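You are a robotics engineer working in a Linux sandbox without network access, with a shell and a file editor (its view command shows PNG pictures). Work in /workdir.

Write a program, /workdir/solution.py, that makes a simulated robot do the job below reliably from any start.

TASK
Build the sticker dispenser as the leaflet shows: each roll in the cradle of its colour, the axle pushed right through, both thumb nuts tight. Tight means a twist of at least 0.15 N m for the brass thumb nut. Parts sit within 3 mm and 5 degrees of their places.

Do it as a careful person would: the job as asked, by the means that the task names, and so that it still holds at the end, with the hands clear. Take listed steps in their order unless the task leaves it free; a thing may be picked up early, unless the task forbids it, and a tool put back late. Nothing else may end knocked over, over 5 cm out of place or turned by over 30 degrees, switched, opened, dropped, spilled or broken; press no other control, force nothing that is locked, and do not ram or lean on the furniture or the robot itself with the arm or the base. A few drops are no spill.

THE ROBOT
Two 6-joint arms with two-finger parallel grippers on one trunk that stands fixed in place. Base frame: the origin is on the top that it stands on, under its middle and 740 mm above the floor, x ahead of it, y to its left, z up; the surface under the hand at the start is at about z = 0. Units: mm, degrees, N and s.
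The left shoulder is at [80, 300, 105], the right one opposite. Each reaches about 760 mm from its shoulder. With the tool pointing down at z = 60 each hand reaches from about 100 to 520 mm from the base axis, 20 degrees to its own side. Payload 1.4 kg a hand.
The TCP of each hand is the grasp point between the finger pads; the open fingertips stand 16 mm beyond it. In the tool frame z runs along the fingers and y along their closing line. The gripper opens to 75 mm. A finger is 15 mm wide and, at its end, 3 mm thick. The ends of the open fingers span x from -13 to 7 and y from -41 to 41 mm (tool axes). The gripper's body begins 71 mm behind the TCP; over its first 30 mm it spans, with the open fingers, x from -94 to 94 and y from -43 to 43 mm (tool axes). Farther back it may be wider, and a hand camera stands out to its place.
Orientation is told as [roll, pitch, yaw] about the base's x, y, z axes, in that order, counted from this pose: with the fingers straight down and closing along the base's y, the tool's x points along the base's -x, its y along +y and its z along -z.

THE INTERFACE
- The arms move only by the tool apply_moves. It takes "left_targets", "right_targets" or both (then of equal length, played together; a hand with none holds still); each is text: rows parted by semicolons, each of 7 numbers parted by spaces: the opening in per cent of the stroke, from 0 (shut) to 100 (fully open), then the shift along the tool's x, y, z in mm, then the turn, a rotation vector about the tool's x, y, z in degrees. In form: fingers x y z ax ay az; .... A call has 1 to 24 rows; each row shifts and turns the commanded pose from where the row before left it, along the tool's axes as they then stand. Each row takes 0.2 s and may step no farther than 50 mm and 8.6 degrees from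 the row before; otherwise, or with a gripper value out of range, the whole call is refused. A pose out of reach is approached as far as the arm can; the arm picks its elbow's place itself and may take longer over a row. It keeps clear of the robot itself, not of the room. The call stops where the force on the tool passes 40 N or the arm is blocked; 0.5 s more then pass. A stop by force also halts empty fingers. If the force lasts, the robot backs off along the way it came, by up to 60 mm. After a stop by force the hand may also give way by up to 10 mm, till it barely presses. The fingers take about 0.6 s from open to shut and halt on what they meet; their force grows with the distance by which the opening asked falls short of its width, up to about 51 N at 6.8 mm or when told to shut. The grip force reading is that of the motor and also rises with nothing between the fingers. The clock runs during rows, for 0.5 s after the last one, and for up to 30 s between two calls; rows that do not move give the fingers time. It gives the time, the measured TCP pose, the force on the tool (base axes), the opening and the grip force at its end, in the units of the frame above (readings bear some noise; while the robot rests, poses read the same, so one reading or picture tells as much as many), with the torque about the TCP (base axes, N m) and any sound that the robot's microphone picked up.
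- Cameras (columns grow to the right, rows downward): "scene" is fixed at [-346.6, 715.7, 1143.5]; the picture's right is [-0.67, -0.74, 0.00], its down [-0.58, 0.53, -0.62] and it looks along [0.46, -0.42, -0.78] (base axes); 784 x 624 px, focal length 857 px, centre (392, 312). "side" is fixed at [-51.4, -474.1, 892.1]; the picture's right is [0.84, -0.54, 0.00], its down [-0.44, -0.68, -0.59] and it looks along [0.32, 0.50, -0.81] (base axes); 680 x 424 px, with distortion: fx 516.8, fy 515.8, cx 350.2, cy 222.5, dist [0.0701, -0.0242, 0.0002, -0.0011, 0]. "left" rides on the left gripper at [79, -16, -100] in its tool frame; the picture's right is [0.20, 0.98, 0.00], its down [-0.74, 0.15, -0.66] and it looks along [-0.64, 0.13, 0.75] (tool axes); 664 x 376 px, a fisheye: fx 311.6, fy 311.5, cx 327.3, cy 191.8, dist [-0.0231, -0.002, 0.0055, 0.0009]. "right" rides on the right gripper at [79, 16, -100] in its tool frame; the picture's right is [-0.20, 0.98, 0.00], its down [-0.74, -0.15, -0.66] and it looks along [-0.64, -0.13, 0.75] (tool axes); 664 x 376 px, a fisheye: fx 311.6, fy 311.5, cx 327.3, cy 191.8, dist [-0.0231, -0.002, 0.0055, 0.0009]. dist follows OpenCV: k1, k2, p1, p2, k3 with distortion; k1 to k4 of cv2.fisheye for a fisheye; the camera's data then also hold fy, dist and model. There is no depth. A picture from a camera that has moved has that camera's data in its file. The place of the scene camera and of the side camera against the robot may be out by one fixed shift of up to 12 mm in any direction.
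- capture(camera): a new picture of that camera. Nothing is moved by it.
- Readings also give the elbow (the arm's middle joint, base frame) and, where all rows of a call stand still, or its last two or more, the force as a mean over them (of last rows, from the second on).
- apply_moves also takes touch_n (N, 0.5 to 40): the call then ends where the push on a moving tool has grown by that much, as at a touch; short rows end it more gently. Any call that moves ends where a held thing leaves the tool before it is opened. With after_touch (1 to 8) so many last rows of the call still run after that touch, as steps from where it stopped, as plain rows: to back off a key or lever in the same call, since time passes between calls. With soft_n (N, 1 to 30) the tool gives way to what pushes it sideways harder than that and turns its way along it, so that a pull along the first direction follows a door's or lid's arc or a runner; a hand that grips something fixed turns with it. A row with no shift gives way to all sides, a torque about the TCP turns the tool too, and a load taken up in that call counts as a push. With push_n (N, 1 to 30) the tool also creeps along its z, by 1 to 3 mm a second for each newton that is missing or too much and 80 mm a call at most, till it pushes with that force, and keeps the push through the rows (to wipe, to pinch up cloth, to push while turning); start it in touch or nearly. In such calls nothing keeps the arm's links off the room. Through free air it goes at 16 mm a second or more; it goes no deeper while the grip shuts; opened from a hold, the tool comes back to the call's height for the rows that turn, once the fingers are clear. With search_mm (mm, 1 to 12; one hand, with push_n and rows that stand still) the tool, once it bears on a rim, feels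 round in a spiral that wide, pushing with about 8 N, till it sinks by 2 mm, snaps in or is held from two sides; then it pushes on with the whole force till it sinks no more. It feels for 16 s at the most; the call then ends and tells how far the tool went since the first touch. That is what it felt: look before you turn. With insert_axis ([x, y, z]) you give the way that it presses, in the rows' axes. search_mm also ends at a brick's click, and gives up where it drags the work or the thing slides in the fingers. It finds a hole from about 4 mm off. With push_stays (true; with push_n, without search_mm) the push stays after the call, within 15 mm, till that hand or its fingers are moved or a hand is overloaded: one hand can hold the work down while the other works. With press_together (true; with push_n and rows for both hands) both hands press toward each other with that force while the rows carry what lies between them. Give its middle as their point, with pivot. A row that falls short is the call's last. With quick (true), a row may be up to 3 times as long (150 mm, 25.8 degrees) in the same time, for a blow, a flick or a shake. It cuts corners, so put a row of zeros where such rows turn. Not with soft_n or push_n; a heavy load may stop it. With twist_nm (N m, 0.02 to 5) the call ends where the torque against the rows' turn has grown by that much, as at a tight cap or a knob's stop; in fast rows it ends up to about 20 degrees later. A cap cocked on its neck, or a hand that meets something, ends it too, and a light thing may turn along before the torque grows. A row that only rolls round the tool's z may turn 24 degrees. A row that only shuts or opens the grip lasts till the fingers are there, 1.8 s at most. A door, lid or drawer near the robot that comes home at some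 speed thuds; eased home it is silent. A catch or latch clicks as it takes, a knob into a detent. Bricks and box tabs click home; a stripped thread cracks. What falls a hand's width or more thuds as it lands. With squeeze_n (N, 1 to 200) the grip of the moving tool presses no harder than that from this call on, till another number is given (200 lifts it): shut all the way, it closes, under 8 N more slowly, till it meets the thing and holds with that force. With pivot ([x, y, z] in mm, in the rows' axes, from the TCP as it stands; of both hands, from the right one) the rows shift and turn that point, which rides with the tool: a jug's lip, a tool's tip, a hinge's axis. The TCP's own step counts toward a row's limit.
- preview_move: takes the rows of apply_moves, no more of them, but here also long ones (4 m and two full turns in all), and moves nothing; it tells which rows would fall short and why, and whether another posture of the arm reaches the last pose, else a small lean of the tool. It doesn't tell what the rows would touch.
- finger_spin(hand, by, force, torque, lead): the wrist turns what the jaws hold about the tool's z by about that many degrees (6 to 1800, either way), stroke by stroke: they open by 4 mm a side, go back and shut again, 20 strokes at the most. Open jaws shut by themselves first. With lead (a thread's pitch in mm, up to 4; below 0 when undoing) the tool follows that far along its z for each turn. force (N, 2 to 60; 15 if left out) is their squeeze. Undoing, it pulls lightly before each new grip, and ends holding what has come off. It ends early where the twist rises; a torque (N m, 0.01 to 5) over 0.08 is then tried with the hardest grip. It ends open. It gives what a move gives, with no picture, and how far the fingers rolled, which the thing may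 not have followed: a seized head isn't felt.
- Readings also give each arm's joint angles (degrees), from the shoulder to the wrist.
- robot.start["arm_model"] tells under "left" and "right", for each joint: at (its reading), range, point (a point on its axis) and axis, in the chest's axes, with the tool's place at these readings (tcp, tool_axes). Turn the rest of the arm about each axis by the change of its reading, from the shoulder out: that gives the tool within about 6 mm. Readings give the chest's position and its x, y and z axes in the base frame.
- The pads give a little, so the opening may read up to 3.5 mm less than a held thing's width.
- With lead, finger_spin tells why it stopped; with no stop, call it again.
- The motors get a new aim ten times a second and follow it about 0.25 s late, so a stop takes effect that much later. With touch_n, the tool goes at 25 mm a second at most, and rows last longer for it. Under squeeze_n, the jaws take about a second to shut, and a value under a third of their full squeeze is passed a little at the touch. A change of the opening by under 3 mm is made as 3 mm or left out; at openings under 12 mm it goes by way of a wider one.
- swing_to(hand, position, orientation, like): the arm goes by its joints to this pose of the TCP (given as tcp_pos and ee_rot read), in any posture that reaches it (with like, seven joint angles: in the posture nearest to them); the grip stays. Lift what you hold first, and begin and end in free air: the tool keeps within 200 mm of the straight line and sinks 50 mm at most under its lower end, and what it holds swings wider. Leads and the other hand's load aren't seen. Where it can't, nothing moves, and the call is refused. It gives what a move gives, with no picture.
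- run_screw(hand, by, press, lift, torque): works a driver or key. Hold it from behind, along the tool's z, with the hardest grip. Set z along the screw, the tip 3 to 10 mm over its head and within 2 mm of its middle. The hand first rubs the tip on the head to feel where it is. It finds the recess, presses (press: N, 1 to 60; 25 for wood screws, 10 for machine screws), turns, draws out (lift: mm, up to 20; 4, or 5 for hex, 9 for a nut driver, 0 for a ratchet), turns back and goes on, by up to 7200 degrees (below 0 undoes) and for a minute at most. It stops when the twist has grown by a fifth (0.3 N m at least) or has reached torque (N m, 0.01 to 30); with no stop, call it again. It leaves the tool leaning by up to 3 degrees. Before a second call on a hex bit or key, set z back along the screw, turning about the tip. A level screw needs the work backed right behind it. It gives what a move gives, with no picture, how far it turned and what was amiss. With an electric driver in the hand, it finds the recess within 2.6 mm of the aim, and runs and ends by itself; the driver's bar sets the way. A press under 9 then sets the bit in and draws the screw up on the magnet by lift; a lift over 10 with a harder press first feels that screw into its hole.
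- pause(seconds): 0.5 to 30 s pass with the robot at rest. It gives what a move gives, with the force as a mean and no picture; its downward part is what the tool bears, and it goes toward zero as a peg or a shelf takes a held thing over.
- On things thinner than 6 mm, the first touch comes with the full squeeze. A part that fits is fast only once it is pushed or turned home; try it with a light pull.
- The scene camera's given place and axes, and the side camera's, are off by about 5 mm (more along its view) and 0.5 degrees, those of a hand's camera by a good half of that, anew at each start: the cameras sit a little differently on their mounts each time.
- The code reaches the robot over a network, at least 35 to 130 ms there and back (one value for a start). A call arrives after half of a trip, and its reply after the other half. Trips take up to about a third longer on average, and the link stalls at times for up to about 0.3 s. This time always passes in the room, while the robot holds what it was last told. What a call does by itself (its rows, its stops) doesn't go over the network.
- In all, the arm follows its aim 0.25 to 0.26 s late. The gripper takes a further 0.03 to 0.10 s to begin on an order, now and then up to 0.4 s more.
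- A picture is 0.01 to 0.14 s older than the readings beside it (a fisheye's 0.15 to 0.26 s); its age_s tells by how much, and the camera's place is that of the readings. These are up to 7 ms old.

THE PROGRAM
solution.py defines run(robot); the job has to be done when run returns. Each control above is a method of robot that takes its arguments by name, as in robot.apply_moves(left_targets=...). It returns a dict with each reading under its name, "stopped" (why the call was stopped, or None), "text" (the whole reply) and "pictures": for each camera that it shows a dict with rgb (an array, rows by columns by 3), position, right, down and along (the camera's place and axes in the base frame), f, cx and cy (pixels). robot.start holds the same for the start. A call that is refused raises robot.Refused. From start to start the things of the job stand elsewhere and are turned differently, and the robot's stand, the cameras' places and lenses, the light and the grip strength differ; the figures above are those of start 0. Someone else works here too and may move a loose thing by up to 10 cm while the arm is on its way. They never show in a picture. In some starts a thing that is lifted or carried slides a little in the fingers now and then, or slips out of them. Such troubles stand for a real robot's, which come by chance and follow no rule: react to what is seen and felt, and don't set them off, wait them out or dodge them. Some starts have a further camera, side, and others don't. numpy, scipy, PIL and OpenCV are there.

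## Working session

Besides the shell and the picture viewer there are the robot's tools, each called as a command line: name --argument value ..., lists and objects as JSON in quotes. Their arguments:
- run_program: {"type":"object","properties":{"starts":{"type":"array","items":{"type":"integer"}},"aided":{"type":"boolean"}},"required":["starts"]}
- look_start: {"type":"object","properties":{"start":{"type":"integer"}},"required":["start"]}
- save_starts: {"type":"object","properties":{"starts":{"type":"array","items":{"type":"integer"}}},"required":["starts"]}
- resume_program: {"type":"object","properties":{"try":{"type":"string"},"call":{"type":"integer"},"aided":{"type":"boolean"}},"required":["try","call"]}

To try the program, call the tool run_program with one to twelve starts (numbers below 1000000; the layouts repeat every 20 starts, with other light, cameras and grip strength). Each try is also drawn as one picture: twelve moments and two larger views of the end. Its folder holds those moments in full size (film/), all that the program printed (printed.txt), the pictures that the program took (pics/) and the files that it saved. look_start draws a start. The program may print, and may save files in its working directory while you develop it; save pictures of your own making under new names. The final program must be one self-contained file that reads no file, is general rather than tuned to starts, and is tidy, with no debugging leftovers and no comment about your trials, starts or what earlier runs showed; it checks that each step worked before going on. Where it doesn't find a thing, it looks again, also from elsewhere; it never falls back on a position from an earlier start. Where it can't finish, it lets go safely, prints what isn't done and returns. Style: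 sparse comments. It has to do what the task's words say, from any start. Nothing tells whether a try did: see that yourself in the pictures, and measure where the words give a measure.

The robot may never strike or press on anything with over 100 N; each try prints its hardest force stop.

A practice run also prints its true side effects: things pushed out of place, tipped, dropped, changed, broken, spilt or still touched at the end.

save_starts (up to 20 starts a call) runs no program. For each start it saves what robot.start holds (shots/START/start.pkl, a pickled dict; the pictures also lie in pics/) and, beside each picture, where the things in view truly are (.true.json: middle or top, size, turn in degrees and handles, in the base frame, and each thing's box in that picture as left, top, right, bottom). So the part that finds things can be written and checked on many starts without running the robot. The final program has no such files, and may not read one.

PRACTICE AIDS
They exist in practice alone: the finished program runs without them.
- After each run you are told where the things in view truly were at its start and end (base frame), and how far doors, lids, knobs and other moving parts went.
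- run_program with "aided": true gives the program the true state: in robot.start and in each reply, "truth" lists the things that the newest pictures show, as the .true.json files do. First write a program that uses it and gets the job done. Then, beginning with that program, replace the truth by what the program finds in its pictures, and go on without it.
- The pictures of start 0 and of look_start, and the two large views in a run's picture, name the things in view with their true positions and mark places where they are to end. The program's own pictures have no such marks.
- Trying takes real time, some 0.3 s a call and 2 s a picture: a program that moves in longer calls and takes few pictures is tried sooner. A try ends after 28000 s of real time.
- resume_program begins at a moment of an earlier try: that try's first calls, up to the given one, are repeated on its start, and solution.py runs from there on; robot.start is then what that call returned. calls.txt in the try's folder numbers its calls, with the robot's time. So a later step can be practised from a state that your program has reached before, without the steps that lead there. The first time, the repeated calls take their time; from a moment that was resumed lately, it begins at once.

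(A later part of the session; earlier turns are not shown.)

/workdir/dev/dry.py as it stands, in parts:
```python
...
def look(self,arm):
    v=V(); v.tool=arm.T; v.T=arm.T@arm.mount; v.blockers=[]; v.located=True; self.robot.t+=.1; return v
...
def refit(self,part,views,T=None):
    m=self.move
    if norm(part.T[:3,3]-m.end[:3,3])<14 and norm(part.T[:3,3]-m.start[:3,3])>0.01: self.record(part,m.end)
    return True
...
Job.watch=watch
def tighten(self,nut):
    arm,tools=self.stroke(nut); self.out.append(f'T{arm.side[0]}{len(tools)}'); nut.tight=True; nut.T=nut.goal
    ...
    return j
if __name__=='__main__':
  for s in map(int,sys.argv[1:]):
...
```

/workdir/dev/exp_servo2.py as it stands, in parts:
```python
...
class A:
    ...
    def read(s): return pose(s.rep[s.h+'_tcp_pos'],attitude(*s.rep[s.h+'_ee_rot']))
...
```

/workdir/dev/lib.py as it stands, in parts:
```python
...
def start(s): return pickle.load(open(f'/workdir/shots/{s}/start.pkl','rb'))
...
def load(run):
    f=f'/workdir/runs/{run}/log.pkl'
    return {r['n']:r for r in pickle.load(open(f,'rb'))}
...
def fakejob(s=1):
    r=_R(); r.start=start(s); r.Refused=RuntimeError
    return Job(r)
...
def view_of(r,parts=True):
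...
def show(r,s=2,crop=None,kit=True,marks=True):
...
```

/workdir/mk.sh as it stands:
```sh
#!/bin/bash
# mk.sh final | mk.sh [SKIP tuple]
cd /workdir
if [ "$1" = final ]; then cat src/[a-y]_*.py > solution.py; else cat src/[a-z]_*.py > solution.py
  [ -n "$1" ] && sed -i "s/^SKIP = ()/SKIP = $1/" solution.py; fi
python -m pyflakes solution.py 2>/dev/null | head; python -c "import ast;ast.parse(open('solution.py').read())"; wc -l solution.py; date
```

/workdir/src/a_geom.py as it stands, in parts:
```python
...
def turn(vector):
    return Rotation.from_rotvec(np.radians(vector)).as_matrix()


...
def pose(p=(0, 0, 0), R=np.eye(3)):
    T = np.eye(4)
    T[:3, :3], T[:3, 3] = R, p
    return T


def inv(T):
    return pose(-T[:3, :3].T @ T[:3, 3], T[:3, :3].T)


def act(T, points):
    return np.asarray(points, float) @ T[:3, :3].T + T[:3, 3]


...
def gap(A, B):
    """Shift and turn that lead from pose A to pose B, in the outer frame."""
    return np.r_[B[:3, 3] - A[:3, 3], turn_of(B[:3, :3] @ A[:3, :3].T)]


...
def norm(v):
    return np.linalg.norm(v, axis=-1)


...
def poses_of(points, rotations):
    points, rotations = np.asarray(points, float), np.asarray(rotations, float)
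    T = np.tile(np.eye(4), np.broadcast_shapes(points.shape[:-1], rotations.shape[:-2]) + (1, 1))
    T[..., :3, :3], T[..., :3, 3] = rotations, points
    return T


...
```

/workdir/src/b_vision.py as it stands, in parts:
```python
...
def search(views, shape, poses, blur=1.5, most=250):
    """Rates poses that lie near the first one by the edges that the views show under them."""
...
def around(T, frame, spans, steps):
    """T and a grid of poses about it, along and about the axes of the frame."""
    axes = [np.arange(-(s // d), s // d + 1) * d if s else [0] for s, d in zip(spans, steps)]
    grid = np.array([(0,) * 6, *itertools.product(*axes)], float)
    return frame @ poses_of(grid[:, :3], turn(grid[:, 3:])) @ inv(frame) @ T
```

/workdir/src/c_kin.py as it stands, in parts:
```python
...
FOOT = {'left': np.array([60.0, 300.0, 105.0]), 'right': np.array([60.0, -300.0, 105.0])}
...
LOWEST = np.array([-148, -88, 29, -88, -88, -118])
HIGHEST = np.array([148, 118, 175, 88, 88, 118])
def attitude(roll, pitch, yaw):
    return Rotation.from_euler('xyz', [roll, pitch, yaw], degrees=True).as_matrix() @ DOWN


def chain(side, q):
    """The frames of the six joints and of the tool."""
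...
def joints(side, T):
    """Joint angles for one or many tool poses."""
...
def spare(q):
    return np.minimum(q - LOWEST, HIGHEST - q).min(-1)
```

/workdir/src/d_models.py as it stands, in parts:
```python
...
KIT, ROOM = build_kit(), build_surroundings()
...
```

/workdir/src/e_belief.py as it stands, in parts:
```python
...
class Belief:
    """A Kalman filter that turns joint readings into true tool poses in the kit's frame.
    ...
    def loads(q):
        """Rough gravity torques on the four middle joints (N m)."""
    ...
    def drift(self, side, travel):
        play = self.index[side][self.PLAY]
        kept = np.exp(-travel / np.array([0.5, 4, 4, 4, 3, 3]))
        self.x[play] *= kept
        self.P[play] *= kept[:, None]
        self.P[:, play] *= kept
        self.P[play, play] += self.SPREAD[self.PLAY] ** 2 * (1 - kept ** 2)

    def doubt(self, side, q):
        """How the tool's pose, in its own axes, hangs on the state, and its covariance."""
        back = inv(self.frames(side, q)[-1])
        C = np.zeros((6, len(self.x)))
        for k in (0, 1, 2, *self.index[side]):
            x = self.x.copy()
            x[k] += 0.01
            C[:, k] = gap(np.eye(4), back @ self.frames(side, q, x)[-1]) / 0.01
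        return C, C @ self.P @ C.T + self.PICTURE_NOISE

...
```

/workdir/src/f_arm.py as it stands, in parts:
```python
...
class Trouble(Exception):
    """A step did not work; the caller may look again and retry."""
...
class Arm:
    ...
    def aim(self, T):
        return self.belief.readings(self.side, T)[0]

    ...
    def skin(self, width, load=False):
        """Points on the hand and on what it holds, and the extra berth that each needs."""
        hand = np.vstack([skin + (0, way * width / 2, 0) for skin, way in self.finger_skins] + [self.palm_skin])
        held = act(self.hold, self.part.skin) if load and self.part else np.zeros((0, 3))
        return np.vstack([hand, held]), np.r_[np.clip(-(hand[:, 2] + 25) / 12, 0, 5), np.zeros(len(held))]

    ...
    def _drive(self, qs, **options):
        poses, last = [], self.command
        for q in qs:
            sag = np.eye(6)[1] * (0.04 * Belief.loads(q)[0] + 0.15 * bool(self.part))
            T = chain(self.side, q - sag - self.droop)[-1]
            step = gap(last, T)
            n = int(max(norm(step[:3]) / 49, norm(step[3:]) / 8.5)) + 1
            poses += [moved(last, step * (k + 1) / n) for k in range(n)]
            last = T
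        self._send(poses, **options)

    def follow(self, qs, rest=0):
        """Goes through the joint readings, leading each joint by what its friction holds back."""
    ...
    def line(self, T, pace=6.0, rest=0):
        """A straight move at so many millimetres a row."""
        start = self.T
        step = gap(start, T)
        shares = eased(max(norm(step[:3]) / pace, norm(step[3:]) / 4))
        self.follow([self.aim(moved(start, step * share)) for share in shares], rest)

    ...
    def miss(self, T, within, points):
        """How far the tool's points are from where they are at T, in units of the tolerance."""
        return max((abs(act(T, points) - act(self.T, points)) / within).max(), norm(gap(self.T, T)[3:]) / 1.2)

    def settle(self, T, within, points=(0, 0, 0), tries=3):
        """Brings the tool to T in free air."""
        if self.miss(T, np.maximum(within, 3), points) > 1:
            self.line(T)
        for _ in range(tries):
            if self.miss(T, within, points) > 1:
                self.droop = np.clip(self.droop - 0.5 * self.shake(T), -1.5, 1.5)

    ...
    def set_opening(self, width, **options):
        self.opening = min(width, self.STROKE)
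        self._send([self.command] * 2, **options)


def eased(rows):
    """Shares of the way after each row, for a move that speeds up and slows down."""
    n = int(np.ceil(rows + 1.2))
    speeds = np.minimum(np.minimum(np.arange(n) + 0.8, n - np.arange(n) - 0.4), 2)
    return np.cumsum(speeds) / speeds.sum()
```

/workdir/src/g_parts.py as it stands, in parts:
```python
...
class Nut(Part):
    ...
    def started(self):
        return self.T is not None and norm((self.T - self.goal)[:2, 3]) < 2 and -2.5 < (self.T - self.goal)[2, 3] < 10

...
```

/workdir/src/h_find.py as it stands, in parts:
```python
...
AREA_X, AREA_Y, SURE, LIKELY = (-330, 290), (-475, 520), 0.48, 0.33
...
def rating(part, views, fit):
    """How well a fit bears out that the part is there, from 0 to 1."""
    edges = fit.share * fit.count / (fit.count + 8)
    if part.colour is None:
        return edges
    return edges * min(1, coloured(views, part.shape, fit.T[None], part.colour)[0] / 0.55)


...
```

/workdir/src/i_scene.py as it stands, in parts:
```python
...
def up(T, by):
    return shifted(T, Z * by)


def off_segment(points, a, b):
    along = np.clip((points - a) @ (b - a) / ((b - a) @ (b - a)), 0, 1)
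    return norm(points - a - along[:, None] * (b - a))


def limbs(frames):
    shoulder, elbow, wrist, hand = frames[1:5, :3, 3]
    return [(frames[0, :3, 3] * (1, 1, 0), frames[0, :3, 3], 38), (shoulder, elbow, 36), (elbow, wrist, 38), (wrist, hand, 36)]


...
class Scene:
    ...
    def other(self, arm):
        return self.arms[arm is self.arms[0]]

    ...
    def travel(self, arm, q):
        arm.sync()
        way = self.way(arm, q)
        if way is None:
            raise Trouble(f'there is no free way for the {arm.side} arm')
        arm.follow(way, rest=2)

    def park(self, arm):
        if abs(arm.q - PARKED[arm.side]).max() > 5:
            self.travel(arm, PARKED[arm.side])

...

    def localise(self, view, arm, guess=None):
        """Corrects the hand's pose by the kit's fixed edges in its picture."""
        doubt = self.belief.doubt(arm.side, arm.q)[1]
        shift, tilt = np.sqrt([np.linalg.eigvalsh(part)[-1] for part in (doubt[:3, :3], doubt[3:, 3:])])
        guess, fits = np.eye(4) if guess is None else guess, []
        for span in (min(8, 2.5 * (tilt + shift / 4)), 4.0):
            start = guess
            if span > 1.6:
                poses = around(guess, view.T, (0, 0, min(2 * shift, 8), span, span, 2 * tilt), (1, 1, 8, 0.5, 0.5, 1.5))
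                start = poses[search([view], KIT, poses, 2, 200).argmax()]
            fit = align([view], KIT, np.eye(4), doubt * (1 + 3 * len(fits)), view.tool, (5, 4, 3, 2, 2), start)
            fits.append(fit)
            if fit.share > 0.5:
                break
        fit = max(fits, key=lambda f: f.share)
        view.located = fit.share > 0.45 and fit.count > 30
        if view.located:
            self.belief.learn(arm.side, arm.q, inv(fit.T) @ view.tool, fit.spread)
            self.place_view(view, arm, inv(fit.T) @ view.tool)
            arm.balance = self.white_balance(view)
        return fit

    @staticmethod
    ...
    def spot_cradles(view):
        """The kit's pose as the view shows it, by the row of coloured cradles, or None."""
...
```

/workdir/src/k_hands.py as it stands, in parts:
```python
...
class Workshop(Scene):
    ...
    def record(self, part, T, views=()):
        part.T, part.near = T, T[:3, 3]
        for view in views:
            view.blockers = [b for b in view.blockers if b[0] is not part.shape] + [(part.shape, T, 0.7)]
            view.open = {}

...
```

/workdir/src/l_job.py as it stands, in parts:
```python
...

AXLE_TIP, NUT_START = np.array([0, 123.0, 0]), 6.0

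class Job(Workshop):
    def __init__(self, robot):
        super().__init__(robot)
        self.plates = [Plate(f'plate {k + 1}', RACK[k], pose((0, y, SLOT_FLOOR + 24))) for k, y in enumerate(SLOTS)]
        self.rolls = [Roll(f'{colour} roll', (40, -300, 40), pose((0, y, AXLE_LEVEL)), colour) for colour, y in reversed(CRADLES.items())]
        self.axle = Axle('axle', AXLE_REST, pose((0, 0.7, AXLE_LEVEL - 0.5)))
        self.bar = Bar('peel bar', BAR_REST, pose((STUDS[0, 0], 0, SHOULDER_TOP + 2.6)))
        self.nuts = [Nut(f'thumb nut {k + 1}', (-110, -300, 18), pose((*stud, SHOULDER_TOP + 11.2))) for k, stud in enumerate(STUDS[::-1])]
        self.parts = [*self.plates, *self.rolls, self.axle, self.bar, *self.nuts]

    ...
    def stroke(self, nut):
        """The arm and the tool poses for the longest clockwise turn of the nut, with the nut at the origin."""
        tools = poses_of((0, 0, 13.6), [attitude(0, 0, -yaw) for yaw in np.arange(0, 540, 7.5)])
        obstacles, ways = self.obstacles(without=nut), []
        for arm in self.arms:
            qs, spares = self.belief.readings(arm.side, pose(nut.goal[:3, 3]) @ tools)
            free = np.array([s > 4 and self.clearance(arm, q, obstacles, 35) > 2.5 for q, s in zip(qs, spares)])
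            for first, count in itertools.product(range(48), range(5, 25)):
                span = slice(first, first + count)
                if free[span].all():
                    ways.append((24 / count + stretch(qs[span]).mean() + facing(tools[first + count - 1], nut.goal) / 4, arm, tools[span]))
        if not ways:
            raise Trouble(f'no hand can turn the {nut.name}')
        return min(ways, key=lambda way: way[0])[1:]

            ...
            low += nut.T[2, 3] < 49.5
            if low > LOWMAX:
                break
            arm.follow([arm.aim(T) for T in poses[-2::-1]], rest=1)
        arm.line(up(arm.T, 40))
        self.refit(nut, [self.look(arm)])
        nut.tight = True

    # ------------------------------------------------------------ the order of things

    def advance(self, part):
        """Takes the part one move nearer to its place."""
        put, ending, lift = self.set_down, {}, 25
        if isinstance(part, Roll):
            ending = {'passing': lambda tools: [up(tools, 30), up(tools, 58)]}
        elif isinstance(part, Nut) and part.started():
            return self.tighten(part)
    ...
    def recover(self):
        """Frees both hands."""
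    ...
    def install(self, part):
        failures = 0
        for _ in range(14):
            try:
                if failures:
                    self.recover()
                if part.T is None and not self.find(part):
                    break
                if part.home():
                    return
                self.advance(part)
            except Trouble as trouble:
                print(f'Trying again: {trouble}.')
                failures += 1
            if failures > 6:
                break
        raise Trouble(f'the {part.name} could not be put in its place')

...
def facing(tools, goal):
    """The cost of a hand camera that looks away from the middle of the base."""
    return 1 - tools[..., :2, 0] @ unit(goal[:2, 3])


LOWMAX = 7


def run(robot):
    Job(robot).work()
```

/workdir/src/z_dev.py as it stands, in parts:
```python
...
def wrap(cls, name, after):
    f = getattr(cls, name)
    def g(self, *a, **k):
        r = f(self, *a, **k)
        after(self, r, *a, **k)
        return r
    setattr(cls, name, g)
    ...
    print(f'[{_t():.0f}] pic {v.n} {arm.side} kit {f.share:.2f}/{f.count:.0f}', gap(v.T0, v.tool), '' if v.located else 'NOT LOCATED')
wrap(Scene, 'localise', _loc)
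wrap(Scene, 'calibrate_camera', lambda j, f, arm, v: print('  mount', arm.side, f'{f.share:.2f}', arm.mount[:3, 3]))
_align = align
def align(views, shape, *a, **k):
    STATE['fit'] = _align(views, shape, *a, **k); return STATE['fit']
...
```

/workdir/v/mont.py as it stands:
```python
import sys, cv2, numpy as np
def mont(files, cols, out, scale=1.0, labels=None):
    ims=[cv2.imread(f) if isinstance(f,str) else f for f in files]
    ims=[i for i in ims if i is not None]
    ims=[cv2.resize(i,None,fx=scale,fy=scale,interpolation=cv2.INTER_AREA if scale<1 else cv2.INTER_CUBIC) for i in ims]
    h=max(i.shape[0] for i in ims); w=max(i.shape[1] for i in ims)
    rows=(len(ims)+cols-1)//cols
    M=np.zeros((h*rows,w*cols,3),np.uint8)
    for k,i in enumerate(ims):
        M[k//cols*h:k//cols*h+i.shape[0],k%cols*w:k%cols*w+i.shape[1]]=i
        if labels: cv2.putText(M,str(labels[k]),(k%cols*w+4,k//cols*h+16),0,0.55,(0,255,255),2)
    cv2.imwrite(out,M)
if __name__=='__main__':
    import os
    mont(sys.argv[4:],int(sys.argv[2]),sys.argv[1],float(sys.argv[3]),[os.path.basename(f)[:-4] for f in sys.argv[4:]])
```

```bash
cd /workdir && export OMP_NUM_THREADS=1; cat > dev/t6.py <<'EOF'
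exec(open('/workdir/dev/lib.py').read())
# how far is each logged localisation from the free optimum?
for run in sys.argv[1:]:
    L=load(run); print(run)
    for n,r in L.items():
        v=view_of(r)
        f0=align([v],KIT,np.eye(4),(.01,)*6,v.tool,(2,))
        poses=around(np.eye(4),v.T,(0,0,8,2,2,1.5),(1,1,8,.5,.5,1.5))
        st=poses[search([v],KIT,poses,2,200).argmax()]
        f=max((align([v],KIT,np.eye(4),(4,4,4,2,2,2),v.tool,(5,4,3,2,2,2),s) for s in (st,np.eye(4))),key=lambda f:f.share)
        g=gap(v.tool,inv(f.T)@v.tool)
        if norm(g[:3])>1.2 or f.share>f0.share+.06: print(' ',n,r['side'][0],r['q'].round(0),f'{f0.share:.2f}->{f.share:.2f}/{f.count:.0f}',g.round(1),np.sqrt(np.diag(f.spread)).round(1)[:3],Belief.loads(r['q']).round(1))
EOF
python dev/t6.py 014_start15 | head -32
```

```text
014_start15
  1 l [-30.   2.  87.  84. -13.  31.] 0.57->0.77/946 [-10.    1.   -0.8  -0.3  -3.2   0.1] [0.6 0.2 0.2] [-0.2 -0.4 -0.2  0.4]
  2 l [ 27. -48. 125.  75. -10. -22.] 0.43->0.76/625 [-4.4  0.5 -7.5 -0.4 -2.4 -0.1] [0.5 0.5 0.4] [-5.9 -0.2  0.3 -0.1]
  7 l [ 25. -27. 139.  68.   1.  66.] 0.42->0.62/89 [-2.6  0.1 -1.2  0.2 -1.5 -0. ] [0.4 0.6 0.4] [-3.8 -0.3 -0.2  0.4]
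  12 l [-63.  19.  98.  64.   2. -26.] 0.77->0.93/513 [-0.8  0.1 -1.7 -0.1 -1.5 -0. ] [0.1 0.1 0.1] [ 1.9 -0.6 -0.5 -0.2]
  14 l [-63.  18.  98.  65.   1. -26.] 0.77->0.92/520 [-0.8 -0.1 -1.9 -0.  -1.5  0. ] [0.1 0.1 0.1] [ 1.9 -0.6 -0.5 -0.2]
  16 l [-62.  18. 100.  62.   0. -27.] 0.78->0.92/519 [-0.7  0.2 -1.3 -0.1 -1.3 -0.1] [0.1 0.1 0.1] [ 1.9 -0.6 -0.5 -0.2]
  18 l [-62.  21.  97.  65.   1. -26.] 0.78->0.92/500 [-0.7  0.2 -1.1 -0.2 -1.2 -0.1] [0.1 0.1 0.1] [ 2.1 -0.7 -0.5 -0.2]
  20 l [-63.  23.  92.  71.   2. -25.] 0.76->0.93/495 [-1.1  0.1 -1.4 -0.2 -1.5  0. ] [0.1 0.1 0.2] [ 2.4 -0.7 -0.6 -0.2]
  21 r [ 96. -34. 137.  41. -41. -75.] 0.65->0.67/727 [ 0.8 -0.4 -0.9 -0.  -0.1  0.1] [0.3 0.3 0.3] [-3.4  0.9  0.9  0. ]
  22 l [-63.  23.  91.  72.   2. -26.] 0.74->0.93/492 [-1.2  0.2 -1.3 -0.2 -1.5 -0. ] [0.1 0.1 0.2] [ 2.4 -0.7 -0.6 -0.2]
  23 r [ 96. -34. 137.  41. -41. -75.] 0.65->0.66/694 [ 0.9 -0.4 -0.9  0.  -0.1  0.1] [0.3 0.3 0.3] [-3.4  0.9  0.9  0. ]
  24 l [-63.  25.  94.  68.   2. -26.] 0.78->0.93/474 [-0.6  0.2 -1.2 -0.1 -1.3 -0.1] [0.1 0.1 0.1] [ 2.5 -0.8 -0.6 -0.2]
  25 r [ 96. -34. 137.  41. -41. -75.] 0.65->0.68/769 [ 0.9 -0.4 -0.9 -0.  -0.1  0.1] [0.2 0.4 0.3] [-3.4  0.9  0.9  0. ]
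  26 l [-63.  23.  86.  77.   1. -26.] 0.65->0.71/470 [ 0.6 -0.   0.3  0.   0.4 -0. ] [0.2 0.1 0.3] [ 2.5 -0.6 -0.6 -0.2]
  36 l [-34. -14. 123.  72.   2. 111.] 0.52->0.79/314 [-3.  -1.  -1.7  0.5 -2.   0.3] [0.3 0.3 0.2] [-1.8  0.1  0.1  0.4]
  37 l [-51.  -2. 121.  63.   1. -44.] 0.56->0.85/469 [-0.9 -0.7 -2.5  0.4 -1.1 -0.1] [0.2 0.1 0.3] [-0.8 -0.6 -0.4 -0.4]
  38 l [-52.  -2. 120.  64.   1. -44.] 0.59->0.88/488 [-1.  -0.8 -2.5  0.4 -1.  -0.1] [0.2 0.1 0.3] [-0.8 -0.6 -0.4 -0.4]
  39 l [-52.  -2. 120.  64.   2. -44.] 0.70->0.87/485 [-0.9 -0.8 -2.1  0.3 -0.8  0.1] [0.2 0.1 0.3] [-0.8 -0.6 -0.4 -0.4]
  40 l [-52.  -2. 120.  64.   1. -44.] 0.75->0.86/484 [-0.9 -0.7 -1.7  0.3 -0.8  0.1] [0.2 0.1 0.3] [-0.8 -0.6 -0.4 -0.4]
  41 l [-52.  -2. 120.  64.   1. -44.] 0.77->0.84/472 [-0.7 -0.7 -1.7  0.2 -0.7  0. ] [0.2 0.1 0.3] [-0.8 -0.6 -0.4 -0.4]
  42 l [-52.  -2. 120.  64.   2. -44.] 0.81->0.84/470 [-0.6 -0.6 -1.5  0.2 -0.6  0. ] [0.2 0.1 0.3] [-0.8 -0.6 -0.4 -0.4]
  43 l [-51.  -2. 120.  64.   2. -44.] 0.80->0.84/465 [-0.6 -0.5 -1.6  0.1 -0.6  0. ] [0.2 0.1 0.3] [-0.8 -0.6 -0.4 -0.4]
  44 l [-52.  -2. 120.  64.   1. -44.] 0.81->0.84/470 [-0.5 -0.5 -1.6  0.1 -0.6 -0. ] [0.2 0.1 0.3] [-0.8 -0.6 -0.4 -0.4]
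  45 l [-52.  -2. 120.  64.   1. -45.] 0.85->0.84/472 [-0.4 -0.5 -1.6  0.1 -0.6 -0. ] [0.2 0.1 0.3] [-0.8 -0.6 -0.4 -0.4]
  46 l [-51.  -1. 120.  65.   2. -44.] 0.79->0.84/460 [-0.4 -0.5 -1.8  0.1 -0.6 -0.1] [0.2 0.1 0.3] [-0.8 -0.6 -0.4 -0.4]
  47 l [-52.  -2. 120.  64.   2. -44.] 0.86->0.84/462 [-0.2 -0.3 -1.4  0.1 -0.4 -0.1] [0.2 0.1 0.3] [-0.8 -0.6 -0.4 -0.4]
  48 l [-51.  -1. 120.  65.   2. -44.] 0.77->0.84/454 [-0.3 -0.4 -1.9  0.  -0.5 -0.1] [0.2 0.1 0.3] [-0.8 -0.6 -0.5 -0.4]
  49 l [-52.  -2. 120.  65.   1. -44.] 0.81->0.85/474 [-0.1 -0.2 -1.7  0.  -0.5 -0.2] [0.2 0.1 0.3] [-0.8 -0.6 -0.4 -0.4]
  50 l [-47.   2. 108.  74.   2. -11.] 0.66->0.85/756 [-2.   0.7 -1.3 -0.4 -0.9  0.1] [0.2 0.2 0.3] [-0.4 -0.6 -0.6 -0.1]
  51 l [-48.   0. 117.  65.   1. -24.] 0.19->0.49/264 [-1.8  2.4 -3.4  0.3 -1.8  0.1] [0.2 0.3 0.3] [-0.6 -0.6 -0.5 -0.2]
  52 l [-48.  -1. 118.  64.   0. -25.] 0.23->0.55/299 [-2.2  2.6 -3.4  0.1 -1.8  0.1] [0.2 0.3 0.3] [-0.8 -0.6 -0.5 -0.2]
```

```bash
cd /workdir && export OMP_NUM_THREADS=1; cat > dev/replay.py <<'EOF'
exec(open('/workdir/dev/lib.py').read())
# replays the logged pictures through the filter and compares with the free optimum (cached)
def free(run,L):
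    f=f'/workdir/runs/{run}/free.pkl'
    if os.path.exists(f): return pickle.load(open(f,'rb'))
    out={}
    for n,r in L.items():
        v=view_of(r)
        poses=around(np.eye(4),v.T,(0,0,8,2,2,1.5),(1,1,8,.5,.5,1.5)); st=poses[search([v],KIT,poses,2,200).argmax()]
        ft=max((align([v],KIT,np.eye(4),(6,6,6,3,3,3),v.tool,(6,6,5,5,4,3,2,2),s) for s in (st,np.eye(4))),key=lambda f:f.share)
        out[n]=(inv(ft.T)@v.tool,ft.share,ft.count,np.sqrt(np.diag(ft.spread)))
    pickle.dump(out,open(f,'wb')); return out
def replay(run,verbose=False):
    L=load(run); F=free(run,L); j=fakejob(); seen=set(); rows=[]; t=time.process_time()
    for n,r in L.items():
        arm=j.arms[r['side']=='right']; j.belief.drift(arm.side,abs(r['q']-arm.q)); arm.q=r['q']; arm.mount=r['mount']; arm.width=r['width']
        v=view_of(r); bl=v.blockers; old=r['tool']
        def place(view,arm,T):
            view.T,view.tool=T@arm.mount,T
            view.blockers=bl[:2]+[(s,T@inv(old)@S,m) for s,S,m in bl[2:5]]+bl[5:]
        j.place_view=place; place(v,arm,arm.T); guess=None
        if arm.side not in seen:
            guess=j.spot_cradles(v)
            if guess is None: continue
            if not seen: j.belief.kit=j.belief.kit@guess; place(v,arm,arm.T); guess=np.eye(4)
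        before=arm.T; fit=j.localise(v,arm,guess)
        if v.located: seen.add(arm.side)
        T,share,count,sp=F[n]
        row=(n,norm(gap(T,before)[:3]),norm(gap(T,v.tool)[:3]),norm(gap(T,v.tool)[3:]),share,fit.share,count,v.located,norm(gap(v.tool,arm.T)[:3]))
        rows.append(row)
        if verbose and (row[2]>1 or share-fit.share>.05): print(r['side'],np.round(row,2))
    a=np.array(rows,float); g=a[a[:,6]>150]
    print(run,len(a),'pred',np.percentile(g[2:,1],[50,90,100]).round(1),'post',np.percentile(g[:,2],[50,90,100]).round(1),'deg',np.percentile(g[:,3],[50,90,100]).round(2),'share lost',(g[:,4]-g[:,5]).mean().round(3),(g[:,4]-g[:,5]>.06).sum(),'unloc',int((1-a[:,7]).sum()),f'cpu/pic {(time.process_time()-t)/len(a):.2f}',flush=True)
if __name__=='__main__':
    for run in sys.argv[1:]:
        if run!='-v': replay(run,'-v' in sys.argv)
EOF
(python dev/replay.py 014_start15 013_start1 013_start2 010_start16 > v/d1.txt 2>&1 &); python dev/replay.py 014_start0 013_start18 009_start12 009_start13 009_start3 009_start5; sleep 20; cat v/d1.txt
```

```text
014_start0 24 pred [ 1.3  3.  19.2] post [0.3 1.2 1.9] deg [0.09 0.27 0.43] share lost 0.003 0 unloc 0 cpu/pic 0.27
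013_start18 53 pred [0.9 2.1 7. ] post [0.2 0.5 0.9] deg [0.07 0.18 0.29] share lost 0.003 0 unloc 0 cpu/pic 0.15
009_start12 45 pred [0.8 1.6 9.2] post [0.1 0.3 0.8] deg [0.05 0.12 0.25] share lost 0.004 2 unloc 0 cpu/pic 0.18
009_start13 48 pred [0.5 2.  7.4] post [0.1 0.5 1.2] deg [0.04 0.14 0.38] share lost 0.004 1 unloc 0 cpu/pic 0.16
009_start3 5 pred [ 3.  19.6 23.8] post [0.2 0.5 0.6] deg [0.06 0.19 0.23] share lost 0.008 1 unloc 0 cpu/pic 0.92
009_start5 46 pred [ 0.8  1.8 24.4] post [0.1 0.4 0.9] deg [0.04 0.11 0.25] share lost 0.001 1 unloc 0 cpu/pic 0.17
014_start15 85 pred [ 1.7  4.2 11.6] post [ 1.3  3.5 11.6] deg [0.37 1.86 3.29] share lost 0.067 29 unloc 5 cpu/pic 0.14
013_start1 51 pred [ 0.9  2.4 10.2] post [0.2 0.5 1.7] deg [0.07 0.18 0.35] share lost 0.004 1 unloc 0 cpu/pic 0.16
013_start2 55 pred [1.2 1.8 5.3] post [0.1 0.5 1.4] deg [0.07 0.15 0.26] share lost 0.003 0 unloc 0 cpu/pic 0.15
010_start16 76 pred [0.8 1.7 7.5] post [0.1 0.4 0.7] deg [0.05 0.1  0.29] share lost -0.001 0 unloc 0 cpu/pic 0.14
```

```bash
cd /workdir && export OMP_NUM_THREADS=1; python - <<'EOF'
def sub(f,a,b,n=1):
    s=open(f).read(); assert a in s,(f,a); open(f,'w').write(s.replace(a,b) if n==0 else s.replace(a,b,n))
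f='src/i_scene.py'
s=open(f).read()
a=s.index("    def localise("); b=s.index("        view.located = ")
s=s[:a]+'''    def localise(self, view, arm, guess=None):
        """Corrects the hand's pose by the kit's fixed edges in its picture.

        Where a free fit explains the picture clearly better than the belief allows, the belief is loosened.
        """
        doubt = self.belief.doubt(arm.side, arm.q)[1]
        shift, tilt = np.sqrt([np.linalg.eigvalsh(part)[-1] for part in (doubt[:3, :3], doubt[3:, 3:])])
        starts = [np.eye(4) if guess is None else guess]
        fit = align([view], KIT, np.eye(4), doubt, view.tool, (5, 4, 3, 2, 2), starts[0])
        span = np.clip(2.5 * (tilt + shift / 4), 3.5 * (fit.share < 0.6), 8)
        if span > 1.6:
            poses = around(starts[0], view.T, (0, 0, 8, span, span, max(1.5, 2 * tilt)), (1, 1, 8, 0.5, 0.5, 1.5))
            starts.append(poses[search([view], KIT, poses, 2, 200).argmax()])
        loose = doubt + np.diag([5, 5, 5, 2, 2, 2]) ** 2
        free = max((align([view], KIT, np.eye(4), loose, view.tool, (6, 6, 5, 5, 4, 3, 2, 2), start) for start in starts), key=lambda f: f.share)
        for doubled in range(5):
            if free.share < max(0.5, fit.share * (1.04 + 8 / (fit.count + 1))):
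                break
            if doubled:
                self.belief.loosen(arm.side, 0.004 * 4 ** doubled)
            fit = align([view], KIT, np.eye(4), self.belief.doubt(arm.side, arm.q)[1], view.tool, (4, 3, 2, 2), free.T)
'''+s[b:]
s=s.replace("for doubled in range(5)","for loosened in range(5)").replace("if doubled:","if loosened:").replace("4 ** doubled","4 ** loosened")
open(f,'w').write(s)
sub('src/e_belief.py',"    def doubt(self",'''    def loosen(self, side, share):
        self.P[self.index[side], self.index[side]] += share * self.SPREAD ** 2

    def doubt(self''')
sub('src/z_dev.py',"wrap(Scene, 'localise', _loc)","wrap(Scene, 'localise', _loc)\nwrap(Belief, 'loosen', lambda b, r, *a: print('  LOOSEN', a))")
EOF
(python dev/replay.py 014_start15 013_start1 013_start2 010_start16 > v/d1.txt 2>&1 &); python dev/replay.py 014_start0 013_start18 009_start12 009_start13 009_start3 009_start5; sleep 10; cat v/d1.txt;  python dev/replay.py 014_start15 -v
```

```text
014_start0 24 pred [ 1.3  3.  19.2] post [0.3 1.2 1.9] deg [0.09 0.27 0.43] share lost 0.003 0 unloc 0 cpu/pic 0.41
013_start18 53 pred [0.9 2.1 7. ] post [0.2 0.5 0.6] deg [0.07 0.17 0.29] share lost 0.002 0 unloc 0 cpu/pic 0.27
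009_start12 45 pred [0.8 1.6 9.2] post [0.1 0.3 0.8] deg [0.05 0.12 0.25] share lost 0.004 2 unloc 0 cpu/pic 0.32
009_start13 48 pred [0.5 2.  7.4] post [0.1 0.5 1.3] deg [0.04 0.14 0.38] share lost 0.004 1 unloc 0 cpu/pic 0.32
009_start3 5 pred [ 3.  19.6 23.8] post [0.2 0.5 0.6] deg [0.06 0.19 0.23] share lost 0.008 1 unloc 0 cpu/pic 1.16
009_start5 46 pred [ 0.8  1.8 24.4] post [0.1 0.4 0.9] deg [0.04 0.11 0.25] share lost 0.0 1 unloc 0 cpu/pic 0.32
014_start15 85 pred [0.8 3.  8.1] post [0.3 1.2 4.2] deg [0.11 0.3  1.96] share lost -0.002 2 unloc 1 cpu/pic 0.26
013_start1 51 pred [ 0.9  2.4 10.2] post [0.2 0.5 1.7] deg [0.07 0.18 0.36] share lost 0.004 1 unloc 0 cpu/pic 0.28
013_start2 55 pred [1.2 1.8 5.3] post [0.1 0.5 1.4] deg [0.07 0.15 0.26] share lost 0.003 0 unloc 0 cpu/pic 0.28
010_start16 76 pred [0.7 1.7 7.5] post [0.1 0.5 0.8] deg [0.05 0.11 0.29] share lost -0.001 0 unloc 0 cpu/pic 0.30
right [   3.      8.13    0.02    0.01    0.82    0.75 1043.51    1.      0.01]
right [ 21.     1.99   1.28   0.16   0.67   0.65 726.12   1.     0.66]
right [ 23.     2.05   1.33   0.16   0.65   0.63 692.65   1.     0.67]
right [ 25.     2.04   1.36   0.15   0.68   0.66 771.05   1.     0.66]
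left [ 26.     3.08   2.74   1.96   0.71   0.88 470.15   1.     0.19]
left [ 51.     3.42   1.59   0.63   0.5    0.5  263.66   1.     0.04]
left [ 52.     1.67   1.33   0.61   0.56   0.51 298.44   1.     0.08]
left [ 53.     3.34   4.23   0.44   0.45   0.46 277.64   1.     0.2 ]
left [ 54.     4.05   4.05   0.31   0.47   0.43 319.35   0.     0.  ]
left [ 55.     8.     2.32   1.3    0.63   0.54 414.85   1.     0.04]
left [ 84.     2.23   1.06   0.55   0.64   0.63 277.5    1.     0.12]
014_start15 85 pred [0.8 3.  8.1] post [0.3 1.2 4.2] deg [0.11 0.3  1.96] share lost -0.002 2 unloc 1 cpu/pic 0.25
```

```bash
cd /workdir && export OMP_NUM_THREADS=1; sed -n '/pic 49 left/,/pic 57 left/p' runs/014_start15/printed.txt | cut -c1-170; cat > dev/t7.py <<'EOF'
exec(open('/workdir/dev/lib.py').read())
L=load(sys.argv[1]); F=pickle.load(open(f'/workdir/runs/{sys.argv[1]}/free.pkl','rb')); ims=[]
for n in map(int,sys.argv[2].split(',')):
    r=dict(L[n]); r['T']=F[n][0]@inv(r['tool'])@r['T']; r['tool']=F[n][0]; r['items']=[]; r['fits']=[]
    ims.append(show(r,1.3))
mont(ims,2,'/workdir/v/m.png',1)
EOF
python dev/t7.py 014_start15 47,84
```

```text
[370] pic 49 left kit 0.80/452 [ 1.15  0.92 -0.23  0.16 -0.22  0.19] 
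  refit thumb nut 1 ok 0.54 n52 [-61.9 116.   52.4] off 4.0 mm 3.0 deg
    opening 0 -> 20.8 15.5
    REPLY stopped in row 9 (left hand): the held thing left the tool; the commanded pose is now the measured one ['stopped in row 9 (left hand): the held thing left the t
Trying again: the left arm halted: stopped in row 9 (left hand): the held thing left the tool; the commanded pose is now the measured one.
    opening 14.0 -> 14.0 0.1
    line err [-0.3 -0.3 -0.1  0.1  0.1  0.2] F [-1.4, -0.6, -1.9]
PLAN thumb nut 1 left cost 0.1 final w 22 z [-0.02  0.05 -1.  ] [ 0.  0. -1.] 0.0s
  [388] travel left [-47.   1. 108.  74.   2. -12.] err [ 0.1 -0.8 -0.2  0.  -0.1  0.4]
[388] pic 50 left kit 0.66/582 [-0.98  0.97  0.52  0.1   0.06  0.01] 
  refit thumb nut 1 ok 0.69 n65 [-62.1 114.8  52.4] off 3.5 mm 3.0 deg
    line err [-0.6 -0.6 -0.6  0.  -0.   0.2] F [0.0, -0.1, 2.4]
    opening 0 -> 20.5 21.5
    line err [  0.4  -1.4 -11.2   0.3   0.3  -0.4] F [-0.6, 1.0, -10.9]
  [397] travel left [-49.  -1. 115.  67.   1. -25.] err [ -0.5   0.5 -11.1   0.6   0.6   1.5]
[397] pic 51 left kit 0.38/216 [0. 0. 0. 0. 0. 0.] NOT LOCATED
  held thumb nut 1 0.72/35 v1 at [ 0.1 -1.4  9.8  1.3  0.8  0. ] hold [-1.8  0.  14.2]
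    line err [ -0.7  -0.7 -10.5   0.7   0.5   1.2] F [2.9, -3.0, -7.3]
    line err [ -0.9  -0.3 -11.4   0.6   0.6   1.1] F [-0.1, -0.4, -10.9]
    shake [ -0.9  -0.3 -11.4   0.6   0.6   1.1] -> [ -0.8  -0.3 -10.8   0.5   0.8   0.9]
    shake [ -0.8  -0.3 -10.8   0.5   0.8   0.9] -> [-0.4 -1.  -6.  -0.1  0.4  0.4]
    shake [-0.4 -1.  -6.  -0.1  0.4  0.4] -> [-0.3 -1.5 -3.2 -0.1  0.3  0.1]
[409] pic 52 left kit 0.37/219 [0. 0. 0. 0. 0. 0.] NOT LOCATED
  held thumb nut 1 0.78/37 v1 at [-0.5 -1.1  9.7  2.5  1.   0. ] hold [-1.4  0.  14.4]
    line err [ 0.6 -1.3 -1.6 -0.1  0.1  0.2] F [2.9, -5.2, -6.0]
    shake [ 0.6 -1.3 -1.6 -0.1  0.1  0.2] -> [ 0.3 -1.1 -2.  -0.1  0.  -0. ]
    shake [ 0.3 -1.1 -2.  -0.1  0.  -0. ] -> [ 0.7 -0.8 -1.7 -0.3 -0.   0.1]
    shake [ 0.7 -0.8 -1.7 -0.3 -0.   0.1] -> [ 0.6 -1.5 -1.1 -0.2 -0.1 -0. ]
[419] pic 53 left kit 0.37/242 [0. 0. 0. 0. 0. 0.] NOT LOCATED
  held thumb nut 1 0.86/41 v1 at [ 0.5 -1.2 11.7  2.4  0.6 -0. ] hold [-1.1 -0.  14.6]
    line err [ 1.1 -1.3 -0.8  0.2 -0.2 -0. ] F [2.9, -5.5, -7.3]
    shake [ 1.1 -1.3 -0.8  0.2 -0.2 -0. ] -> [ 0.9 -1.2 -1.4 -0.3 -0.1 -0.1]
    shake [ 0.9 -1.2 -1.4 -0.3 -0.1 -0.1] -> [ 0.8 -0.7 -0.6 -0.3 -0.2  0.1]
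    shake [ 0.8 -0.7 -0.6 -0.3 -0.2  0.1] -> [ 1.3 -0.8 -0.6 -0.1 -0.2  0.1]
[429] pic 54 left kit 0.36/251 [0. 0. 0. 0. 0. 0.] NOT LOCATED
  held thumb nut 1 0.68/33 v1 at [ 1.3 -0.9 12.2  0.8  0.1  0. ] hold [-1.1 -0.1 14.8]
    shake [ 1.3 -1.1 -0.7  0.8  0.1  0.1] -> [ 1.  -1.1 -0.7 -0.  -0.1  0.1]
    shake [ 1.  -1.1 -0.7 -0.  -0.1  0.1] -> [ 1.2 -0.9 -0.3 -0.2 -0.2  0.1]
    shake [ 1.2 -0.9 -0.3 -0.2 -0.2  0.1] -> [ 1.2 -1.1 -0.2 -0.1 -0.1  0. ]
[438] pic 55 left kit 0.34/243 [0. 0. 0. 0. 0. 0.] NOT LOCATED
  held thumb nut 1 0.63/31 v1 at [ 1.3 -1.  12.6  0.6  0.1  0. ] hold [-1.  -0.1 15. ]
    line err [ 0.5  0.1  0.2  0.1 -0.   0.1] F [2.3, -4.5, -6.9]
[440] pic 56 left kit 0.62/407 [-0.47  0.   -1.02  0.14  0.04 -0.2 ] 
  held thumb nut 1 0.77/38 v1 at [ 0.1  0.1  1.4  0.2 -0.  -0. ] hold [-1.1 -0.1 15.3]
    opening 34 -> 33.8 0.0
    line err [ 0.   0.4  9.7 -0.4 -0.6 -0.4] F [-0.6, -1.2, -1.4]
[444] pic 57 left kit 0.73/683 [-1.46 -0.17 -0.06  0.02  0.04 -0.3 ] 
```

View /workdir/v/m.png

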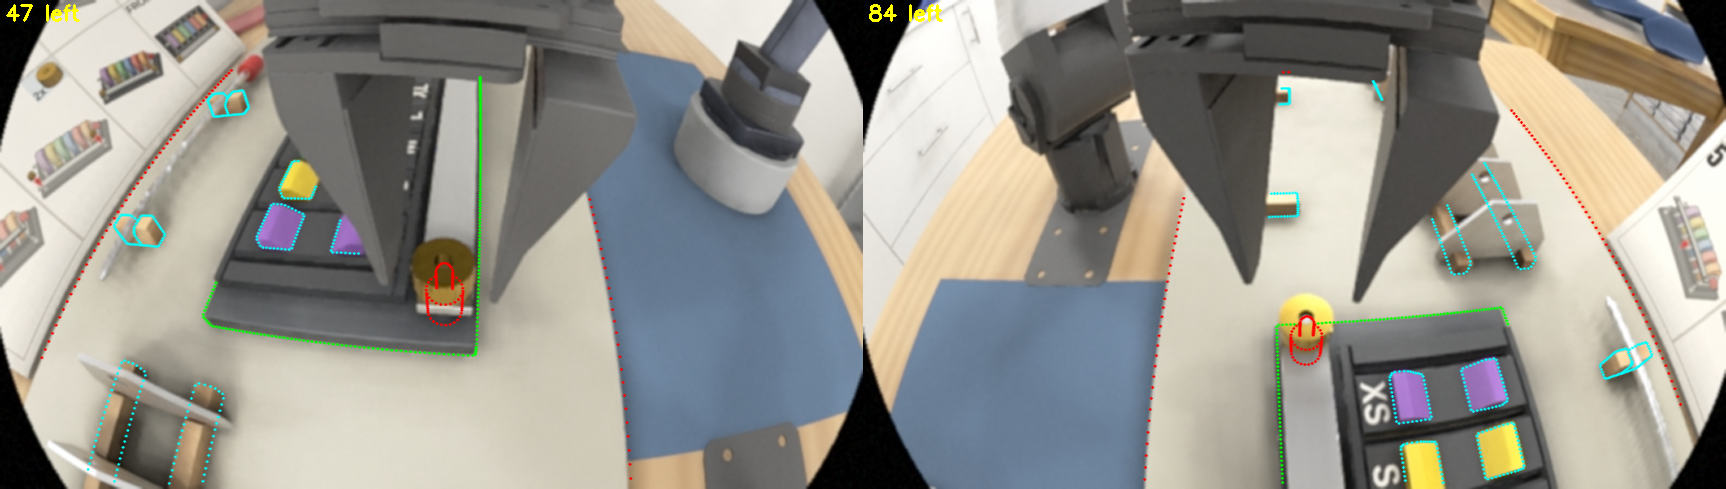

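```bash
cd /workdir && export OMP_NUM_THREADS=1; python - <<'EOF'
def sub(f,a,b,n=1):
    s=open(f).read(); assert a in s,(f,a); open(f,'w').write(s.replace(a,b) if n==0 else s.replace(a,b,n))
sub('src/g_parts.py',"norm((self.T - self.goal)[:2, 3]) < 2 and -2.5 < (self.T - self.goal)[2, 3] < 10","norm((self.T - self.goal)[:2, 3]) < 7 and -4 < (self.T - self.goal)[2, 3] < 12")
sub('src/f_arm.py',"            T = chain(self.side, q - sag - self.droop)[-1]","            T = chain(self.side, np.clip(q - sag - self.droop, LOWEST - 1, HIGHEST + 1))[-1]")
f='src/l_job.py'
s=open(f).read()
a=s.index("    def tighten("); b=s.index("    # ------------------------------------------------------------ the order")
s=s[:a]+'''    def see_nut(self, arm, nut):
        """Measures how high the nut stands on its stud."""
        view = self.look(arm)
        T = up(nut.goal, nut.T[2, 3] - nut.goal[2, 3])
        fit = align([view], nut.shape, T, (0.4, 0.4, 2, 0.2, 0.2, 0.2), None, (4, 3, 2, 2))
        if rating(nut, [view], fit) > LIKELY:
            self.record(nut, fit.T)
        elif not self.refit(nut, [view]) or not nut.started():
            nut.T = None
            raise Trouble(f'the {nut.name} is not on its stud')

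    def tighten(self, nut):
        """Screws the nut down stroke by stroke, until twice in a row it resists as a tight one does."""
        arm, tools = self.stroke(nut)
        self.park(self.other(arm))
        arm.opening, free, resisted = 36, [], 0
        self.travel(arm, arm.aim(up(pose(nut.T[:3, 3]) @ tools[0], 35)))
        for k in range(24):
            self.see_nut(arm, nut)
            poses = pose((*nut.goal[:2, 3], nut.T[2, 3])) @ tools
            arm.settle(poses[0], (1.2, 1.2, 1.5), tries=1)
            print('START', gap(np.eye(4), inv(poses[0]) @ arm.T).round(1))
            arm.set_opening(0, squeeze_n=200)
            for end in range(6, len(poses) + 5, 6):
                reached = poses[:end + 1]
                arm.follow([arm.aim(T) for T in poses[end - 5:end + 1]], rest=2)
                twist = arm.reply[arm.side + '_wrist_torque'][2]
                print('STROKE', k, end, f'z {nut.T[2, 3]:.1f}', twist, arm.reply[arm.side + '_contact_force'], gap(np.eye(4), inv(reached[-1]) @ arm.T).round(1), (joints(arm.side, arm.command) - arm.q).round(2)[5], arm.width)
                if twist > 0.25 or arm.miss(reached[-1], (4, 4, 6), (0, 0, 0)) > 2:
                    break
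            resisted += twist > 0.25
            arm.set_opening(36)
            if resisted > 3:
                break
            arm.follow([arm.aim(T) for T in reached[-2::-1]], rest=1)
        arm.line(up(arm.T, 40))
        self.see_nut(arm, nut)
        nut.tight = True

'''+s[b:]
s=s.replace("LOWMAX = 7\n\n\n","").replace("tools = poses_of((0, 0, 13.6), [attitude(0, 0, -yaw) for yaw in np.arange(0, 540, 7.5)])","tools = poses_of((0, 0, 12.6), [attitude(0, 0, -yaw) for yaw in np.arange(0, 550, 7.5)]) @ pose(1.5 * X)")
s=s.replace("range(5, 25)","(7, 13, 19, 25)").replace("24 / count","25 / count").replace("facing(tools[first + count - 1], nut.goal)","facing(tools[first], nut.goal)")
s=s.replace("SHOULDER_TOP + 11.2","SHOULDER_TOP + 11.6").replace("SHOULDER_TOP + 2.6","SHOULDER_TOP + 2.8").replace("np.array([0, 123.0, 0]), 6.0","np.array([0, 123.0, 0]), 5.3")
s=s.replace("""        failures = 0
        for _ in range(14):
            try:
                if failures:
                    self.recover()
""","""        failures, failed = 0, False
        for _ in range(14):
            try:
                if failed:
                    self.recover()
                failed = False
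""").replace("                failures += 1\n","                failures, failed = failures + 1, True\n")
open(f,'w').write(s)
f='src/z_dev.py'
s=open(f).read()
s+='''

def probe(robot):
    job = Job(robot); arm = job.arms[1]; job.park(job.arms[0])
    arm.follow([arm.q + (np.array([-10, -5, 95, 70, 0, 0]) - arm.q) * t for t in eased(12)], 2)
    rng = np.random.default_rng(0); out = []
    while len(out) < 900:
        r, a = rng.uniform(55, 190), rng.uniform(-1.6, 1.6)
        T = pose(FOOT['right'] * (1, 1, 0) + (r * np.cos(a), r * np.sin(a), rng.uniform(18, 90)), turn(np.r_[rng.normal(0, 24, 2), 0]) @ attitude(0, 0, rng.uniform(-180, 180)))
        q = joints('right', T)
        if spare(q) < 2: continue
        fr = chain('right', q); pts = act(T, arm.skin(40)[0])
        own = [off_segment(pts, a, b).min() for a, b, _ in limbs(fr)[:2]]
        if not 15 < min(own) < 75 or pts[:, 2].min() < 0: continue
        st = gap(np.eye(4), inv(arm.command) @ T)
        try: text = robot.preview_move(right_targets='53 ' + ' '.join(f'{v:.3f}' for v in st))['text']
        except robot.Refused as e: text = 'REFUSED ' + str(e)
        out.append((T, q, own, text))
    pickle.dump(out, open('probe.pkl', 'wb'))
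_run0 = _run
def _run(robot):
    if abs(robot.start['left_tcp_pos'][0] - 398.5) < .06: return probe(robot)
    _run0(robot)
'''
open('dev/z_dev_plain.py','w').write(open(f).read()); open(f,'w').write(s)
EOF
python dev/dry.py 15 2; ./mk.sh "('plate','roll','axle')"; cp dev/z_dev_plain.py src/z_dev.py
```

```text
15 pur:r2.3 yel:r1.4 gre:r1.3 blu:r1.3 red:r1.7 ora:r1.3 axl:r3.6w19.6 W pee:l1.1 W thu:r3.6 Tl25 thu:r0.1 Tl25 sim 303 cpu 6
2 pur:r2.6 yel:l2.1 gre:r1.6 blu:r1.3 red:r2.0 ora:r1.3 axl:r2.7w19.6 W pee:l1.1 W thu:r0.1>[-112.    0.] thu:l0.1 Tl25 thu:r0.1 Tr25 sim 334 cpu 6
1891 solution.py
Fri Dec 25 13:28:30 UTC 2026
```

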